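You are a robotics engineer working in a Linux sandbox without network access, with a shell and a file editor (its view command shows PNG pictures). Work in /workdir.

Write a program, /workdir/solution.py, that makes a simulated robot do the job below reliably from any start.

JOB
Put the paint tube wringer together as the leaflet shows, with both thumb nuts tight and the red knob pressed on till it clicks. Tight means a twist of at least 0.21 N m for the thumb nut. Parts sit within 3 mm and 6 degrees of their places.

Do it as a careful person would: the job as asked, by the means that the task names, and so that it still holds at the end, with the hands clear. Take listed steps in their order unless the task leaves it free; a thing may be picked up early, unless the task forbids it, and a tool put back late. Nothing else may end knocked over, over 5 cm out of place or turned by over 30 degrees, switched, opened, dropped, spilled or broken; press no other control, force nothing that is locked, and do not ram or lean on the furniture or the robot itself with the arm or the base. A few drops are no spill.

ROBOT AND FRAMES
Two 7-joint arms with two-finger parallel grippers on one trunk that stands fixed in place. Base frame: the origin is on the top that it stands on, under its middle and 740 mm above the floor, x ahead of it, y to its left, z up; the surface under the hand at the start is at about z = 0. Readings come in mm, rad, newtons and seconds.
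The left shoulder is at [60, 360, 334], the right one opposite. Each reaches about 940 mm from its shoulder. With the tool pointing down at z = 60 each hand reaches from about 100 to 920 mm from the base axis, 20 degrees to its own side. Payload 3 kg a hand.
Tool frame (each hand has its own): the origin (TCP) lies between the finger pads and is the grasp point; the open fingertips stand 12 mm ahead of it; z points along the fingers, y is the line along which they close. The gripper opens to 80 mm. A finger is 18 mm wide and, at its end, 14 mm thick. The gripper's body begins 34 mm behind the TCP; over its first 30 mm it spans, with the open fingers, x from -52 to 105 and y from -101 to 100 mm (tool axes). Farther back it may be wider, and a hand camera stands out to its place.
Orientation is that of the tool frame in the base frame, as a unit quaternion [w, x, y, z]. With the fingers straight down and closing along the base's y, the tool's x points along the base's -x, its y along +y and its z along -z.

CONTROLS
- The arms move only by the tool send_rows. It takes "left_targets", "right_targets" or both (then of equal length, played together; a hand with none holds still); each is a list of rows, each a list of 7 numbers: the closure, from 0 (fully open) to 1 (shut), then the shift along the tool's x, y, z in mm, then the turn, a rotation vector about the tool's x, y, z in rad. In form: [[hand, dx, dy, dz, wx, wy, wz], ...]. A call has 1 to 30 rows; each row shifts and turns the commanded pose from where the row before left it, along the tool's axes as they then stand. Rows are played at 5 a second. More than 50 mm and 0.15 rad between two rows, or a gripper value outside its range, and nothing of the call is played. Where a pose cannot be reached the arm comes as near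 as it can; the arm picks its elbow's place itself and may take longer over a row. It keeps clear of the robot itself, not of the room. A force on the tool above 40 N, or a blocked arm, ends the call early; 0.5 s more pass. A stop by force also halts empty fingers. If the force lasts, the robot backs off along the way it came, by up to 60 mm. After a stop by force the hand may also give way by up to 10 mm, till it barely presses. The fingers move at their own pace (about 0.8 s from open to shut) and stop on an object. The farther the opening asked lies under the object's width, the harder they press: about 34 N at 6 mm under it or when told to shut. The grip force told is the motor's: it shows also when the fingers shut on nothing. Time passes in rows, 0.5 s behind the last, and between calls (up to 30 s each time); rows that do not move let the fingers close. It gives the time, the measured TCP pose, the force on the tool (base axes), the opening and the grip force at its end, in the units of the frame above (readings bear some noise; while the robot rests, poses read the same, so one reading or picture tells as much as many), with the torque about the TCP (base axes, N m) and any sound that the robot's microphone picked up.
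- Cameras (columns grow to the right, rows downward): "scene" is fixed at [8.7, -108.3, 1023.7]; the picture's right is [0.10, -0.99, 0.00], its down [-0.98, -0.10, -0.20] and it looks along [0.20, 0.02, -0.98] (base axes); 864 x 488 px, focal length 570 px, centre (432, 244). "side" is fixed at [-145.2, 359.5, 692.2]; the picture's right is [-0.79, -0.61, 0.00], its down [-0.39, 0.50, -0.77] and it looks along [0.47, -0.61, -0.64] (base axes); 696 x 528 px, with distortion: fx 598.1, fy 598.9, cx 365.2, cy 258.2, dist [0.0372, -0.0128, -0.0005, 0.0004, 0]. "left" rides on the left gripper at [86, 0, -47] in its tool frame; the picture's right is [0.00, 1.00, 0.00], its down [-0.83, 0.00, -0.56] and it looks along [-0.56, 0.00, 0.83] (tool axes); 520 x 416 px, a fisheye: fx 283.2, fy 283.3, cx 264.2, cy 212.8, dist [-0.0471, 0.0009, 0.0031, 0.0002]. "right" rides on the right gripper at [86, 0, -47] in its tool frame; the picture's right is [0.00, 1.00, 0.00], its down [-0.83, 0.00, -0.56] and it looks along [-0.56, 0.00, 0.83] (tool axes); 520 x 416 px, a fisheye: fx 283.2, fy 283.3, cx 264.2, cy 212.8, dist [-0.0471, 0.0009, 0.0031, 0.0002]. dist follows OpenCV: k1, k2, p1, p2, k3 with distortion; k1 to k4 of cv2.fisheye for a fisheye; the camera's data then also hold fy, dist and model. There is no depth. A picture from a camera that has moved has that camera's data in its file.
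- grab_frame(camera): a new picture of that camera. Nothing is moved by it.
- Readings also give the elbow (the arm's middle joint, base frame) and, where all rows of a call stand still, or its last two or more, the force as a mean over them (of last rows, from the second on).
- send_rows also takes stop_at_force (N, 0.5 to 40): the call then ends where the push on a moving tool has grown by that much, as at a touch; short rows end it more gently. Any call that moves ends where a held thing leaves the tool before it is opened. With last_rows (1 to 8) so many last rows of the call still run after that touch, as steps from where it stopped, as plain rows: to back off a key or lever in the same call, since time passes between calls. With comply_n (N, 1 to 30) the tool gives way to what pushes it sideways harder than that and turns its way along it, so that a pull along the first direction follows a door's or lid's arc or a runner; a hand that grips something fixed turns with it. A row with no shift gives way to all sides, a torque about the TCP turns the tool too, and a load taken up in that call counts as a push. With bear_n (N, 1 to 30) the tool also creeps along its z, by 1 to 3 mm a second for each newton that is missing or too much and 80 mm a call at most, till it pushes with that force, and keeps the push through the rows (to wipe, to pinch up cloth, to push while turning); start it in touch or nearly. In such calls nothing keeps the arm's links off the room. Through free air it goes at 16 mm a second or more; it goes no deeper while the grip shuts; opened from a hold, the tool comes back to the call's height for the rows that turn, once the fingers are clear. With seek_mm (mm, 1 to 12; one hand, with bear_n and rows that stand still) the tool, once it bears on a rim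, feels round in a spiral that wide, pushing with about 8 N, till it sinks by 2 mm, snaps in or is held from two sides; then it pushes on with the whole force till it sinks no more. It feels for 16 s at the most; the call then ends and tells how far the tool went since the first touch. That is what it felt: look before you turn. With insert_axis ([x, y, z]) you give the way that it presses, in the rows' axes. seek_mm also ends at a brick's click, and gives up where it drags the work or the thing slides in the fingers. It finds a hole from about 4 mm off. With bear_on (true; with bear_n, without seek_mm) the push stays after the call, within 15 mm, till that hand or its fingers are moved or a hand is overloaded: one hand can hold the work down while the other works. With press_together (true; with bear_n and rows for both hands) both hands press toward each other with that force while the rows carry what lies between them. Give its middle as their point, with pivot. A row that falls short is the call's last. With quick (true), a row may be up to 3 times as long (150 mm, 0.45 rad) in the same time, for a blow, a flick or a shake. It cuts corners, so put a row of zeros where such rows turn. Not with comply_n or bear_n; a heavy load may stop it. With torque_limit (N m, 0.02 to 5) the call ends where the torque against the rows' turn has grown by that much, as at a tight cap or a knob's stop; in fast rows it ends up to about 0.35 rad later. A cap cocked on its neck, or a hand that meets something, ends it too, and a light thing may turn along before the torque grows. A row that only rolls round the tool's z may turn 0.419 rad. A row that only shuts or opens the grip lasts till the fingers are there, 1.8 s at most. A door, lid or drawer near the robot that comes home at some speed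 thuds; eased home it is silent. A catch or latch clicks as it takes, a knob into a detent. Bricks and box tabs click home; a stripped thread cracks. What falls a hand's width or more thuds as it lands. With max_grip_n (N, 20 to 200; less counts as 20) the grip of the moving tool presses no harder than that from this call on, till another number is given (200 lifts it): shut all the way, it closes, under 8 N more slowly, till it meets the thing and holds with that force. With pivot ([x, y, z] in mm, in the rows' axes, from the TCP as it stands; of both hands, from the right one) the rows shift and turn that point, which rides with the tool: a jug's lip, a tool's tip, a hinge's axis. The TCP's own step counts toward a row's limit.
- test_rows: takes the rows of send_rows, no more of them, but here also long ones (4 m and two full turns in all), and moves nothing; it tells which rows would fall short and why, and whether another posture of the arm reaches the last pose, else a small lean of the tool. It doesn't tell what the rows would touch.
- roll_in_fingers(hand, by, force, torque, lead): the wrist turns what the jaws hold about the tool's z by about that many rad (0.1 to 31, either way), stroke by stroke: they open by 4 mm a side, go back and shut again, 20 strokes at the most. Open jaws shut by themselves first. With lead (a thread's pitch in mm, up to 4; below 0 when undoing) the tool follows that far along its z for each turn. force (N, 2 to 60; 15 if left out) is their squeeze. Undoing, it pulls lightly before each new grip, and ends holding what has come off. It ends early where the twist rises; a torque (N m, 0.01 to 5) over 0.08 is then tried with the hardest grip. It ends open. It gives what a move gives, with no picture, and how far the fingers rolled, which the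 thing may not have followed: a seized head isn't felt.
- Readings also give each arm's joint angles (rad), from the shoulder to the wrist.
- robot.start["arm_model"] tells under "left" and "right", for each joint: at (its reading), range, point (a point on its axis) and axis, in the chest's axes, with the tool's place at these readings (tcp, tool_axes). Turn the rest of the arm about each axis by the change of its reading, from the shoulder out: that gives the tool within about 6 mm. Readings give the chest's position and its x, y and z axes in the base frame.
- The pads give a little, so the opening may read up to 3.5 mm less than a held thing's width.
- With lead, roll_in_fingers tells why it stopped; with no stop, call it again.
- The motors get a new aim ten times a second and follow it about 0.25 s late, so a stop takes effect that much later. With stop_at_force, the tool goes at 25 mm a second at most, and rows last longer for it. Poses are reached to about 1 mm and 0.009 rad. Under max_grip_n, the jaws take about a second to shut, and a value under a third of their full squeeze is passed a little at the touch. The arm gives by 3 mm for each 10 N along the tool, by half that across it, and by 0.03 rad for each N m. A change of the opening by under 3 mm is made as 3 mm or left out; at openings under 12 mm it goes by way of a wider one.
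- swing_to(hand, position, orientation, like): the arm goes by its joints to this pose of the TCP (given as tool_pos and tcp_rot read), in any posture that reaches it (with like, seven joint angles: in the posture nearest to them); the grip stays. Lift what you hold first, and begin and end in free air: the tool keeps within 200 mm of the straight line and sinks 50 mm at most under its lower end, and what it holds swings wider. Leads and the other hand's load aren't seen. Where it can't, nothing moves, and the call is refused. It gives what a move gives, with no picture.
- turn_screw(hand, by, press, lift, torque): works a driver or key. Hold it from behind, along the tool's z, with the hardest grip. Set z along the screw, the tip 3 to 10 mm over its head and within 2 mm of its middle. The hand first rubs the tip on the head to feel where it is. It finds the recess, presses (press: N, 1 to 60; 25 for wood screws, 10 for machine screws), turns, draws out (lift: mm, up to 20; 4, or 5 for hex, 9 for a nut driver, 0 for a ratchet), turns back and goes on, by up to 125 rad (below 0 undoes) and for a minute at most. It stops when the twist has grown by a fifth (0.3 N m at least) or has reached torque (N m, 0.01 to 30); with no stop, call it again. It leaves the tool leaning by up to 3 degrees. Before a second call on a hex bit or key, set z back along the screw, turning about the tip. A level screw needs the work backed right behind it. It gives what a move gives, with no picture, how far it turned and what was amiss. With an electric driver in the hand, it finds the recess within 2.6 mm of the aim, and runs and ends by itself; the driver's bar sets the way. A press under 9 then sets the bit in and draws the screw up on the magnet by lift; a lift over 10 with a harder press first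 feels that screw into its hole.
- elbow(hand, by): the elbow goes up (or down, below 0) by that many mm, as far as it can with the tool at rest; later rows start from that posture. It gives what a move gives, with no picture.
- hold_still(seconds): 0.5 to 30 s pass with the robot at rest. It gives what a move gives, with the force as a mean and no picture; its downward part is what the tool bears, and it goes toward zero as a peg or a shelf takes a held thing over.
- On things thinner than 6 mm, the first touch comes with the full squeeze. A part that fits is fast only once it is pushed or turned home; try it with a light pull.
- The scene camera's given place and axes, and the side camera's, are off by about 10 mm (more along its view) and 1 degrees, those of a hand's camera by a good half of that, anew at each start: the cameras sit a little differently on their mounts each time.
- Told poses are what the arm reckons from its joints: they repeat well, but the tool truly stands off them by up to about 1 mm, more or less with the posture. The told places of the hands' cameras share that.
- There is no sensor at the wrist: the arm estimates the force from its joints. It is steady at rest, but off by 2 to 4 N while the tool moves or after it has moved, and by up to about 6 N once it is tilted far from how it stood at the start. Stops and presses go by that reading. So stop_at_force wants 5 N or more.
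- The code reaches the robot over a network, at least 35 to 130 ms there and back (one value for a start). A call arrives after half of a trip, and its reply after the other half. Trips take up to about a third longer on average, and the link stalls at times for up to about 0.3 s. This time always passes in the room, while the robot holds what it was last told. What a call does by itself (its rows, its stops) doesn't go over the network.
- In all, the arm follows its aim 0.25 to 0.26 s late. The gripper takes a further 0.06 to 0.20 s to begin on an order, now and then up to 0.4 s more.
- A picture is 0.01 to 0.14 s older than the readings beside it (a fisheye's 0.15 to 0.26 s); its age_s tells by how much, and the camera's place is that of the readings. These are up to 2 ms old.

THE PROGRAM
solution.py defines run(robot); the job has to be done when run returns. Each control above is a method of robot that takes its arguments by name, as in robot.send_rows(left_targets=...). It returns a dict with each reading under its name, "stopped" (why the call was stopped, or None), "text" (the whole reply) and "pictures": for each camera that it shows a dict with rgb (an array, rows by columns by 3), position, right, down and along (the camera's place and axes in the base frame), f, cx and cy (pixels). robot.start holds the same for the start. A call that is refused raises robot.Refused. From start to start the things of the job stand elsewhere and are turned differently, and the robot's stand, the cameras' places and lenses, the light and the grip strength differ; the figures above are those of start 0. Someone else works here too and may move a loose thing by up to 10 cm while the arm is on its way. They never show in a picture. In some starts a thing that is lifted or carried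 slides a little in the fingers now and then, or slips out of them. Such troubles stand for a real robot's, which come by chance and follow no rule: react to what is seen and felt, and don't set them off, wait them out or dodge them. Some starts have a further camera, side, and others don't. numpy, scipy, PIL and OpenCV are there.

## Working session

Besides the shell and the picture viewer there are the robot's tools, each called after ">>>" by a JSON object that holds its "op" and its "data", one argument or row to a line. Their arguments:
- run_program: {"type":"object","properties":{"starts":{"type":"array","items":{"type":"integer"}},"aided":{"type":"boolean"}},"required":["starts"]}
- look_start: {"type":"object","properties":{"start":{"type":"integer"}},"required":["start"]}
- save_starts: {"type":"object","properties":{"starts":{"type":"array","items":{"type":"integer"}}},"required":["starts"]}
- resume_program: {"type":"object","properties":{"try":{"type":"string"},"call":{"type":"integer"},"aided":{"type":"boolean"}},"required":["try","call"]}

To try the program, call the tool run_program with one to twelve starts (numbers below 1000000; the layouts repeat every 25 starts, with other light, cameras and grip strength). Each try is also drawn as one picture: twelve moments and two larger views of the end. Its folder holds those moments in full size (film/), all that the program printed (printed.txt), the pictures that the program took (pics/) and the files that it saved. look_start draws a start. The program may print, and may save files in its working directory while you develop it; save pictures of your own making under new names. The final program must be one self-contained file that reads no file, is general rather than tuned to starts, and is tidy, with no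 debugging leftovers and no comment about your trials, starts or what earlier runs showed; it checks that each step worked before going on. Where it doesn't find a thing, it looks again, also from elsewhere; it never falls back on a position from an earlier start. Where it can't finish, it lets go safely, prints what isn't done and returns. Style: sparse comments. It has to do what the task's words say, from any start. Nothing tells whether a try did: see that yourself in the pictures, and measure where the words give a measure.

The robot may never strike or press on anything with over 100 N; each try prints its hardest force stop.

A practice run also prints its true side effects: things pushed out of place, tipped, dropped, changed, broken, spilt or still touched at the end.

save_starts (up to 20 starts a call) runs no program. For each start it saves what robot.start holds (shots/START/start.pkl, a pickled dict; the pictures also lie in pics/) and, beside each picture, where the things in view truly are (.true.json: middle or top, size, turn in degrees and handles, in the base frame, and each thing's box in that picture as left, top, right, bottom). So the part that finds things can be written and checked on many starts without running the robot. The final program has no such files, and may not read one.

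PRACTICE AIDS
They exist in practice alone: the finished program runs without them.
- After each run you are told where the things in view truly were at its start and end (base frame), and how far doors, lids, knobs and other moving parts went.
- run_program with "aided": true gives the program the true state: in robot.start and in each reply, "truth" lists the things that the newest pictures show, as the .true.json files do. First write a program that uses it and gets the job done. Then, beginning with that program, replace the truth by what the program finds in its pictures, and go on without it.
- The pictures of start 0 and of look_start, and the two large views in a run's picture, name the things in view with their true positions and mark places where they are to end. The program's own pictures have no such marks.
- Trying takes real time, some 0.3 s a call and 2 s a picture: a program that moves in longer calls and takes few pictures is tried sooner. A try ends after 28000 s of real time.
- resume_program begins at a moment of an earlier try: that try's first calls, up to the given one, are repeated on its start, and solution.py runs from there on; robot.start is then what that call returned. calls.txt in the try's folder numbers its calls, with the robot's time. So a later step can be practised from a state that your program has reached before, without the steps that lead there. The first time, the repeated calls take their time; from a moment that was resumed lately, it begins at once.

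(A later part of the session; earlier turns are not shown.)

```bash
cd /workdir && cat src/a_math.py src/b_kin.py src/c_room.py src/d_arm.py
```

```text
"""Puts the paint tube wringer together, guided by the hand cameras. Lengths are in mm."""
import contextlib
import copy
from itertools import product

import cv2
import numpy as np
from scipy.linalg import block_diag
from scipy.spatial.transform import Rotation

EX, EY, EZ = np.eye(3)
HAND_DOWN = np.diag([-1.0, 1.0, -1.0, 1.0])


class Failed(Exception):
    """Something did not work out, and may be tried again."""


class Stuck(Exception):
    """The job cannot be finished."""


# ---------------------------------------------------------------- poses

def turn(axis, angle):
    x, y, z = axis / np.linalg.norm(axis)
    k = np.array([[0, -z, y], [z, 0, -x], [-y, x, 0]])
    angle = np.asarray(angle, float)[..., None, None]
    return np.eye(3) + np.sin(angle) * k + (1 - np.cos(angle)) * (k @ k)


def pose(position=(0, 0, 0), rotation=np.eye(3)):
    position = np.asarray(position, float)
    out = np.zeros(np.broadcast_shapes(position.shape[:-1], rotation.shape[:-2]) + (4, 4))
    out[..., :3, :3], out[..., :3, 3], out[..., 3, 3] = rotation, position, 1
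    return out


def shift(x=0.0, y=0.0, z=0.0):
    return pose((x, y, z))


def spin(axis, degrees):
    return pose(rotation=turn(axis, np.radians(degrees)))


def inverse(t):
    return np.linalg.inv(t)


def rotate(rotation, vector):
    return np.einsum('...ij,...j->...i', rotation, vector)


def carry(t, points):
    return np.asarray(points, float) @ t[:3, :3].T + t[:3, 3]


def rotvec(rotation):
    return Rotation.from_matrix(rotation).as_rotvec()


def nudge(step):
    return pose(step[..., :3], Rotation.from_rotvec(step[..., 3:]).as_matrix())


def between(a, b, fraction):
    w = rotvec(a[:3, :3].T @ b[:3, :3])
    return pose(a[:3, 3] + fraction * (b[:3, 3] - a[:3, 3]),
                a[:3, :3] @ Rotation.from_rotvec(fraction * w).as_matrix())


def apart(a, b):
    """Distance and angle in degrees between two poses."""
    return (np.linalg.norm(a[:3, 3] - b[:3, 3]),
            np.degrees(np.linalg.norm(rotvec(a[:3, :3].T @ b[:3, :3]))))


def sampled(waypoints, step):
    out = [waypoints[0]]
    for a, b in zip(waypoints, waypoints[1:]):
        distance, angle = apart(a, b)
        n = max(1, int(np.ceil(max(distance, 2 * angle) / step)))
        out += [between(a, b, (i + 1) / n) for i in range(n)]
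    return np.array(out)


def stand_off(tool, outer):
    """How far an empty hand has to keep back, to pass a part when its fingers close askew to the way from outer."""
    way = (outer - tool)[:3, 3]
    return pose(-20 * abs(tool[:3, 1] @ way) / max(np.linalg.norm(way), 5) * tool[:3, 2])


def heading(t):
    return np.degrees(np.arctan2(-t[0, 1], t[1, 1]))


# ---------------------------------------------------------------- kinematics

def angle_about(axis, a, b):
    return np.arctan2(np.cross(a, b) @ axis, (a * b).sum(-1) - (a @ axis) * (b @ axis))


def two_turns(outer, inner, a, b, branch):
    """Angles about two crossing axes that together take vector a to vector b."""
    c, normal = outer @ inner, np.cross(outer, inner)
    u = (c * (a @ inner) - b @ outer) / (c * c - 1)
    v = (c * (b @ outer) - a @ inner) / (c * c - 1)
    w = branch * np.sqrt(((a * a).sum(-1) - u * u - v * v - 2 * u * v * c) / (normal @ normal))
    middle = u[:, None] * outer + v[:, None] * inner + w[:, None] * normal
    return angle_about(outer, middle, b), angle_about(inner, a, middle)


class Chain:
    """One arm's joints, and the balls that stand for its links."""

    def __init__(self, start, side):
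        model = start['arm_model'][side]
        chest = pose(start['chest position'], np.array(start['chest axes']).T)
        self.rest = np.array(model['at'])
        self.low, self.high = np.array(model['range']).T
        self.points = carry(chest, model['point'])
        self.axes = np.array(model['axis']) @ chest[:3, :3].T
        self.axes /= np.linalg.norm(self.axes, axis=1)[:, None]
        self.tool = chest @ pose(model['tcp'], Rotation.from_matrix(np.array(model['tool_axes']).T).as_matrix())
        self.shoulder = self.points[1]
        self.foot = self.shoulder * [1, 1, 0]

        hand = 1 if side == 'right' else -1
        shoulder, elbow, wrist = self.points[[1, 3, 5]]
        across, bend, tilt = hand * self.axes[[1, 3, 5]]
        upper = (self.points[2] - shoulder) / np.linalg.norm(self.points[2] - shoulder)
        fore = self.axes[4] * np.sign(self.axes[4] @ (wrist - elbow))
        balls = [(0, self.foot + (2.5, 6.5 * hand, z), 95) for z in (50, 72, 95, 118)]
        balls += [(1, shoulder - z * EZ - y * across, 58) for z, y in ((130, 0), (85, 30), (45, 55), (0, 72), (0, 25))]
        balls += [(2, shoulder + z * upper + y * across, 58)
                  for z, y in ((0, 72), (0, 25), (50, 55), (100, 25), (150, 0), (200, 0))]
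        balls += [(3, shoulder + 255 * upper + 20 * bend, 66), (3, elbow + 55 * bend, 62), (4, elbow - 55 * bend, 62)]
        balls += [(5, wrist - z * fore + y * tilt, r) for z, y, r in (
            (330, -20, 66), (270, 0, 60), (215, 10, 58), (165, 50, 45), (115, 80, 38), (65, 85, 40), (0, 75, 54))]
        balls += [(6, wrist, 56)] + [(6, carry(self.tool, (0, 0, -z)), 56) for z in (165, 205, 245)]
        self.ball_link, self.ball_at, self.ball_radius = (np.array(column) for column in zip(*balls))
        self.trunk = np.flatnonzero(self.ball_link <= 2)
        self.upper = self.trunk[self.ball_link[self.trunk] > 0]
        self.far = np.flatnonzero(self.ball_link >= 5)[-7:]

    def links(self, q):
        out = [np.broadcast_to(np.eye(4), q.shape[:-1] + (4, 4))]
        for i, (point, axis) in enumerate(zip(self.points, self.axes)):
            rotation = turn(axis, q[..., i] - self.rest[i])
            out.append(out[-1] @ pose(point - rotation @ point, rotation))
        return np.stack(out, -3)

    def forward(self, q):
        return self.links(q)[..., 7, :, :] @ self.tool

    def balls(self, links):
        links = links[..., self.ball_link, :, :]
        return rotate(links[..., :3, :3], self.ball_at) + links[..., :3, 3]

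    def margin(self, q):
        return np.minimum(q - self.low, self.high - q).min(-1)

    def postures(self, target, spacing=0.06):
        """All joint sets that reach a tool pose, for a row of angles of the last joint."""
        last = np.arange(self.low[6], self.high[6], spacing)
        wrist_branch, shoulder_branch = np.repeat([[1, 1, -1, -1], [1, -1, 1, -1]], len(last), axis=1)
        d7 = np.tile(last, 4) - self.rest[6]
        (shoulder, elbow, wrist), axes = self.points[[1, 3, 5]], self.axes
        motion, unroll = target @ inverse(self.tool), turn(axes[6], -d7)
        outer = motion[:3, :3] @ unroll
        reach = shoulder - carry(motion, unroll @ (wrist - self.points[6]) + self.points[6])
        fore, upper = wrist - elbow, shoulder - elbow
        bent = angle_about(axes[3], upper, fore)
        with np.errstate(invalid='ignore'):
            cosine = (fore @ fore + upper @ upper - (reach ** 2).sum(-1)) / (2 * np.sqrt((fore @ fore) * (upper @ upper)))
            d4 = np.sign(bent) * np.arccos(cosine) - bent
            unbend = turn(axes[3], -d4)
            d5, d6 = two_turns(axes[4], axes[5], rotate(outer.transpose(0, 2, 1), reach), unbend @ upper - fore, wrist_branch)
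            inner = outer @ turn(axes[5], -d6) @ turn(axes[4], -d5) @ unbend
            d1, d2 = two_turns(axes[0], axes[1], np.tile(axes[2], (len(d7), 1)), inner @ axes[2], shoulder_branch)
            d3 = angle_about(axes[2], axes[3], turn(axes[1], -d2) @ turn(axes[0], -d1) @ inner @ axes[3])
            middle = (self.low + self.high) / 2
            q = np.stack([d1, d2, d3, d4, d5, d6, d7], -1) + self.rest
            q = (q - middle + np.pi) % (2 * np.pi) - np.pi + middle
            return q[self.margin(q) > 0]

    def approach(self, q, positions, rotation=None):
        """One step of least joint motion toward tool positions, and toward a rotation if one is given.
        A joint that meets its limit stays there."""
        links = self.links(q)
        tool = links[:, 7] @ self.tool
        axes = rotate(links[:, 1:, :3, :3], self.axes)
        points = rotate(links[:, 1:, :3, :3], self.points) + links[:, 1:, :3, 3]
        jacobian, error = np.cross(axes, tool[:, None, :3, 3] - points) / 300, (positions - tool[:, :3, 3]) / 300
        if rotation is not None:
            jacobian = np.concatenate([jacobian, axes], -1)
            error = np.c_[error, rotvec(rotation @ tool[:, :3, :3].transpose(0, 2, 1))]
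        step, free = np.zeros_like(q), np.ones_like(q)
        for _ in range(3):
            usable, left = jacobian * free[..., None], error - (step[:, None] @ jacobian)[:, 0]
            square = usable.transpose(0, 2, 1) @ usable + 1e-5 * np.eye(error.shape[1])
            wanted = q + step + rotate(usable, np.linalg.solve(square, left[..., None])[..., 0])
            step = np.clip(wanted, self.low, self.high) - q
            free *= (wanted > self.low) & (wanted < self.high)
            if free.all():
                break
        return q + step

    def follow(self, q, poses):
        """Joint sets along a row of tool poses, as the arm itself goes."""
        out = []
        for target in poses:
            for _ in range(2):
                q = self.approach(q, target[:3, 3], target[:3, :3])
            out.append(q)
        return np.stack(out, 1)

    def arc(self, start, goal, height, bow):
        """Joint waypoints near the straight line in joint space that carry the tool along at about a height."""
        fractions = np.array([[0.15], [0.38], [0.62], [0.85]])
        q, ends = start + fractions * (goal - start), self.forward(np.array([start, goal]))[:, :3, 3]
        points = ends[0] + (1.2 * fractions - 0.1) * (ends[1] - ends[0])
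        points[:, 2] = np.maximum(points[:, 2], height)
        outward = (points - self.foot) * [1, 1, 0]
        points += bow * np.sin(np.pi * fractions) * outward / np.linalg.norm(outward, axis=1)[:, None]
        for _ in range(8):
            q = np.clip(q + np.clip(self.approach(q, points) - q, -0.2, 0.2), self.low + 0.04, self.high - 0.04)
        return [*q, goal]


# ---------------------------------------------------------------- clearances

FAR = 60.0


class Boxes:
    """Oriented boxes, each given as (x0, x1, y0, y1, z0, z1)."""

    def __init__(self, *spans, poses=None, halves=None):
        if poses is None:
            spans = np.array(spans, float).reshape(-1, 3, 2)
            poses, halves = pose(spans.mean(2)), np.ptp(spans, axis=2) / 2
        self.poses, self.halves = poses, halves

    def at(self, t, grow=0.0):
        return Boxes(poses=t @ self.poses, halves=self.halves + grow)

    def __add__(self, other):
        return Boxes(poses=np.concatenate([self.poses, other.poses]), halves=np.concatenate([self.halves, other.halves]))

    def distances(self, point):
        return ball_gaps(point[None, None], 0, self.poses, self.halves)[0, 0]

    def contain(self, points):
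        return ball_gaps(points[None], 0, self.poses, self.halves)[0].min(1) == 0

    def without_near(self, point, distance):
        keep = self.distances(point) > distance
        return Boxes(poses=self.poses[keep], halves=self.halves[keep])

    def lowest(self, tools):
        riding = tools[:, None] @ self.poses
        return (riding[..., 2, 3] - (np.abs(riding[..., 2, :3]) * self.halves).sum(-1)).min(1)

    def hide(self, points, eye):
        """Which points have a box between them and the eye."""
        rotations = self.poses[:, :3, :3]
        start = (eye - self.poses[:, None, :3, 3]) @ rotations
        with np.errstate(all='ignore'):
            a, b = ((side * self.halves[:, None] - start) / ((points - eye) @ rotations) for side in (1, -1))
        return (np.minimum(a, b).max(2, initial=0) < np.maximum(a, b).min(2, initial=0.995)).any(0)


CAMERA_AT = (86, 0, -47)
HAND_BODY = (Boxes((-20, 20, -100, 100, -46, -34), (-24, 24, -102, 102, -70, -46), (-31, 31, -102, 102, -100, -70),
                   (-40, 40, -80, 80, -155, -100), (-52, -24, -19, 19, -79, -43))
             + Boxes((-13, 13, -22, 22, -15, 15)).at(shift(87, 0, -62) @ spin(EY, -34))
             + Boxes((-28, 28, -6, 6, -5, 5)).at(shift(52, 0, -79) @ spin(EY, -22)))


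def finger_boxes(opening):
    return Boxes(*[(-x, x, s * (opening / 2 + y0), s * (opening / 2 + y1), z0, z1) for s in (1, -1)
                   for x, y0, y1, z0, z1 in ((9, 0, 14, -7, 12), (10, 6, 21, -18, -7), (11, 12, 28, -34, -18))])


def table_gap(tools, opening):
    """Room to spare over the table; the fingers, whose height is well known, need less than the body."""
    return np.minimum(HAND_BODY.lowest(tools) - 3, 5 * finger_boxes(opening).lowest(tools) - 5)


def squeeze(gap):
    return 5 * (1 - np.minimum(gap / 8, 1)) ** 2


def ball_gaps(centres, radii, poses, halves):
    """Gaps from balls (n, b) to boxes (n, k) or (k), as an array (n, b, k)."""
    local = (centres[:, None] - poses[..., None, :3, 3]) @ poses[..., :3, :3]
    outside = np.maximum(np.abs(local) - halves[:, None], 0)
    return (np.sqrt((outside ** 2).sum(-1)) - radii).transpose(0, 2, 1)


def box_gaps(tools, moving, fixed):
    """Least gap, by separating axes, between boxes riding on each tool pose and fixed boxes."""
    if len(tools) > 500:
        return np.r_[box_gaps(tools[:500], moving, fixed), box_gaps(tools[500:], moving, fixed)]
    riding = tools[:, None] @ moving.poses
    near = ball_gaps(riding[..., :3, 3], np.linalg.norm(moving.halves, axis=1), fixed.poses, fixed.halves)
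    n, i, j = np.nonzero(near < FAR / 2)
    a, b, ha, hb = riding[n, i], fixed.poses[j], moving.halves[i], fixed.halves[j]
    back = a[:, :3, :3].transpose(0, 2, 1)
    r, t = back @ b[:, :3, :3], rotate(back, b[:, :3, 3] - a[:, :3, 3])
    size = np.abs(r)
    one, two = [1, 2, 0], [2, 0, 1]
    faces = np.maximum(np.abs(t) - ha - rotate(size, hb),
                       np.abs(rotate(r.transpose(0, 2, 1), t)) - hb - rotate(size.transpose(0, 2, 1), ha))
    edges = (np.abs(t[:, two, None] * r[:, one] - t[:, one, None] * r[:, two])
             - ha[:, one, None] * size[:, two] - ha[:, two, None] * size[:, one]
             - hb[:, None, one] * size[:, :, two] - hb[:, None, two] * size[:, :, one])
    edges = np.where(size < 0.999, edges / np.sqrt(np.maximum(1 - r * r, 1e-6)), -FAR)
    near[n, i, j] = np.maximum(faces.max(1), edges.max((1, 2)))
    return np.minimum(near.min((1, 2)), FAR)


class Space:
    """What one arm, with a given hand shape, has to keep clear of."""

    def __init__(self, arm, other, obstacles, hand):
        self.chain, self.obstacles, self.hand = arm.chain, obstacles, hand
        self.other = (other.chain.balls(other.chain.links(other.q)),
                      other.chain.ball_radius + np.where(other.chain.ball_link > 0, 18, 0))
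        self.obstacles += HAND_BODY.at(other.tool, 25)

    def hand_gap(self, tools):
        foot = self.chain.ball_link == 0
        centres = np.r_[self.other[0], self.chain.ball_at[foot]]
        radii = np.r_[self.other[1], self.chain.ball_radius[foot]]
        robot = ball_gaps(centres[None], radii, tools[:, None] @ self.hand.poses, self.hand.halves).min((1, 2))
        return np.minimum(box_gaps(tools, self.hand, self.obstacles), robot)

    def arm_gap(self, q):
        chain = self.chain
        links = chain.links(q)
        balls, radii = chain.balls(links), chain.ball_radius
        moving = chain.ball_link > 1
        room = ball_gaps(balls[:, moving], radii[moving], self.obstacles.poses, self.obstacles.halves)
        other = np.linalg.norm(balls[:, moving, None] - self.other[0], axis=-1) - radii[moving, None] - self.other[1]
        own = (np.linalg.norm(balls[:, chain.far, None] - balls[:, None, chain.trunk], axis=-1)
               - radii[chain.far, None] - radii[chain.trunk])
        hand = ball_gaps(balls[:, chain.upper], radii[chain.upper],
                         (links[:, 7] @ chain.tool)[:, None] @ self.hand.poses, self.hand.halves)
        gaps = [room.min((1, 2)) - 10, other.min((1, 2)), own.min((1, 2)), hand.min((1, 2)) - 8]
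        return np.minimum(np.min(gaps, 0), FAR)

    def gap(self, q):
        return np.minimum(self.arm_gap(q), self.hand_gap(self.chain.forward(q)))

    def ways(self, path):
        """Postures at the start of a straight-lined tool path that can follow it, and their costs."""
        chain = self.chain
        q = chain.postures(path[0])
        q = q[chain.margin(q) > 0.02]
        if len(q):
            q = q[self.arm_gap(q) > 0]
        if not len(q):
            return q, np.zeros(0)
        poses = sampled(path, 14)
        track = chain.follow(q, poses)
        margin = chain.margin(track).min(1)
        stride = np.abs(np.diff(track, axis=1)).max((1, 2), initial=0)
        good = (np.abs(chain.forward(track) - poses).max((1, 2, 3)) < 0.3) & (stride < 0.3)
        q, track, margin, stride = q[good], track[good], margin[good], stride[good]
        if not len(q):
            return q, np.zeros(0)
        gap = np.min([self.arm_gap(track[:, i]) for i in {0, len(poses) // 2, len(poses) - 1}], 0)
        elbow = chain.balls(chain.links(q))[:, chain.ball_link == 3, 2].min(1)
        cost = (6 * (1 - np.minimum(margin / 0.2, 1)) ** 2 + 4 * (margin < 0.02) + 4 * (1 - np.minimum(gap / 30, 1)) ** 2
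                + 15 * np.maximum(stride - 0.08, 0) + np.maximum(560 - elbow, 0) / 120)
        return q[gap > 0], cost[gap > 0]

    def route(self, start, goal, loaded, random):
        """Joint waypoints from one posture to another, with more room the farther from both ends."""
        chain = self.chain
        ends = np.array([start, goal])
        end_gaps, end_tools = self.gap(ends), chain.forward(ends)[:, :3, 3]
        low = np.minimum(end_tools.min(0) - 10, (-20, -np.inf, 120))
        high = np.maximum(end_tools.max(0) + 10, (np.inf, np.inf, 620))

        def free(a, b):
            n = int(np.abs(b - a).max() / 0.035) + 2
            line = a + np.linspace(0, 1, n)[:, None] * (b - a)
            for q in (line[::6], line):
                tools = chain.forward(q)
                away = np.linalg.norm(tools[:, None, :3, 3] - end_tools, axis=2)
                need = np.minimum((np.minimum(0.7 * end_gaps, end_gaps - 1) + 0.1 * away).min(1), 22)
                if ((tools[:, 2, 2] > 0).any() or (tools[:, :3, 3] < low).any() or (tools[:, :3, 3] > high).any()
                        or (self.gap(q) < need).any()):
                    return False
            return True

        line = chain.forward(np.linspace(start, goal, 11))[:, :3, 3]
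        tame = np.linalg.norm(line - np.linspace(*end_tools, 11), axis=1).max() < (45 if loaded else 150)
        if tame and free(start, goal):
            return [goal]
        for height, bow in sorted(product((100, 150, 200, 270), (0, 70, 140)), key=sum):
            path = chain.arc(start, goal, height, bow)
            if all(free(a, b) for a, b in zip([start] + path, path)):
                return path
        if free(start, goal):
            return [goal]
        trees = [[[start]], [[goal]]]
        for i in range(700):
            grown, other = trees[i % 2], trees[1 - i % 2]
            aim = start + random.random() * (goal - start) + random.normal(size=7) * random.uniform(0.1, 1.0)
            aim = np.clip(aim, chain.low + 0.03, chain.high - 0.03)
            near = min(grown, key=lambda branch: np.linalg.norm(branch[-1] - aim))
            aim = near[-1] + (aim - near[-1]) * min(1, random.uniform(0.15, 1.0) / np.linalg.norm(aim - near[-1]))
            if not free(near[-1], aim):
                continue
            grown.append(near + [aim])
            meet = min(other, key=lambda branch: np.linalg.norm(branch[-1] - aim))
            if free(aim, meet[-1]):
                path = grown[-1] + meet[::-1]
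                path = path[::-1] if i % 2 else path
                out, at = [], 0
                while at < len(path) - 1:
                    at = next(k for k in range(len(path) - 1, at, -1) if k == at + 1 or free(path[at], path[k]))
                    out.append(path[at])
                return out
        return None


# ---------------------------------------------------------------- arm control

class Arm:
    def __init__(self, robot, side):
        self.robot, self.side = robot, side
        self.chain = Chain(robot.start, side)
        self.lens = np.eye(4)
        self.calibrated = False
        self.parked = np.eye(4)
        self.closure = 0.0
        self.held = self.in_hand = self.as_taken = self.held_width = None
        self.way_out = []
        self.clicked = False
        self.read(robot.start)

    def read(self, reply):
        self.reply = reply
        w, x, y, z = reply[self.side + '_tcp_rot']
        self.tool = pose(reply[self.side + '_tool_pos'], Rotation.from_quat([x, y, z, w]).as_matrix())
        self.q = np.array(reply[self.side + '_joint angles'])
        self.width = reply[self.side + '_gripper_width']
        self.force = np.array(reply[self.side + '_wrist_force'])
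        heard = reply.get('text', '').partition('heard:')[2].partition('\n')[0]
        self.clicked |= 'click' in heard or 'snap' in heard
        return reply['stopped']

    def rows(self, waypoints, speed):
        rows, at = [], self.tool
        for target in waypoints:
            distance, angle = apart(at, target)
            n = max(1, int(np.ceil(max(distance / (speed / 5), angle / min(8, speed / 10)))))
            for i in range(n):
                step = inverse(between(at, target, i / n)) @ between(at, target, (i + 1) / n)
                rows.append([self.closure, *step[:3, 3].tolist(), *rotvec(step[:3, :3]).tolist()])
            at = target
        return rows

    def play(self, rows, **options):
        for i in range(0, len(rows), 30):
            if self.read(self.robot.send_rows(**{self.side + '_targets': rows[i:i + 30]}, **options)):
                break
        return self.reply['stopped']

    def still(self, count=1):
        return [[self.closure] + [0.0] * 6] * count

    def move(self, *waypoints, speed=100, **options):
        return self.play(self.rows(waypoints, speed) + self.still(), **options)

    def feel_to(self, target):
        """Goes on gently, and fails at a touch well short of the target."""
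        self.way_out.append(self.tool)
        back = np.eye(4) if self.held else stand_off(target, self.tool)
        detour = [back @ self.tool, back @ target] if np.linalg.norm(back[:3, 3]) > 2 else []
        if self.move(*detour, target, speed=50, stop_at_force=8) and apart(self.tool, target)[0] > 2.5:
            raise Failed(f'the {self.side} hand met something on its way')

    def back_out(self):
        if self.way_out and not self.held:
            back = stand_off(self.tool, self.way_out[-1])
            if np.linalg.norm(back[:3, 3]) > 2:
                self.way_out = [back @ tool for tool in self.way_out + [self.tool]]
        while self.way_out:
            target = self.way_out.pop()
            if self.move(target, speed=50, stop_at_force=15):
                self.move(target, speed=25, stop_at_force=25)

    def settle_at(self, target, speed, tolerance):
        for attempt in range(5):
            if self.move(target, speed=speed):
                raise Failed(f'the {self.side} hand was stopped: {self.reply["stopped"]}')
            if max(apart(self.tool, target)) < tolerance + 0.1 * attempt:
                return
        if max(apart(self.tool, target)) > 2:
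            raise Failed(f'the {self.side} hand cannot reach its pose')

    def can_follow(self, waypoints):
        text = self.robot.test_rows(**{self.side + '_targets': self.rows(waypoints, 100)[:30]})['text']
        return 'would fall short' not in text

    def open_to(self, width, **options):
        self.closure = float(np.clip(1 - width / 80, 0, 1))
        self.play(self.still(), **options)

    def press(self, way, force, seek):
        self.play(self.still(10), bear_n=force, seek_mm=seek, insert_axis=(way @ self.tool[:3, :3]).tolist())

    def roll(self, **options):
        """Turns what is between the fingers clockwise, and tells whether the torque asked for was reached."""
        stopped = self.read(self.robot.roll_in_fingers(hand=self.side, **options))
        self.closure = 1 - self.width / 80
        print('  roll:', options, self.tool[2, 3], self.reply.get('fingers rolled'), stopped)  # dbg
        return 'torque asked for' in str(stopped)

    def swing(self, q, target=None):
        """Goes straight in joint space, in hops short enough for the arm to make no detour. Tells if it got there."""
        chain, line = self.chain, np.linspace(self.q, q, 11)
        track = chain.forward(line)[:, :3, 3]
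        bulge = np.linalg.norm(track - np.linspace(track[0], track[-1], 11), axis=1).max()
        if bulge < 100 and track[:, 2].min() > min(track[0, 2], track[-1, 2]) - 25:
            goal = chain.forward(q) if target is None else target
            x, y, z, w = Rotation.from_matrix(goal[:3, :3]).as_quat().tolist()
            try:
                if self.read(self.robot.swing_to(hand=self.side, position=goal[:3, 3].tolist(),
                                                 orientation=[w, x, y, z], like=q.tolist())):
                    raise Failed(f'the {self.side} arm was stopped: {self.reply["stopped"]}')
                reached, wanted = chain.balls(chain.links(np.array([self.q, q])))
                return np.linalg.norm(reached - wanted, axis=1).max() < 60
            except self.robot.Refused:
                if np.abs(q - self.q).max() < 0.3:
                    return False
        return self.swing(line[5]) and self.swing(q, target)

    def links(self):
        upper = self.chain.ball_link > 0
        return Boxes(poses=pose(self.chain.balls(self.chain.links(self.q))[upper]),
                     halves=np.outer(self.chain.ball_radius[upper], [0.85] * 3))
```

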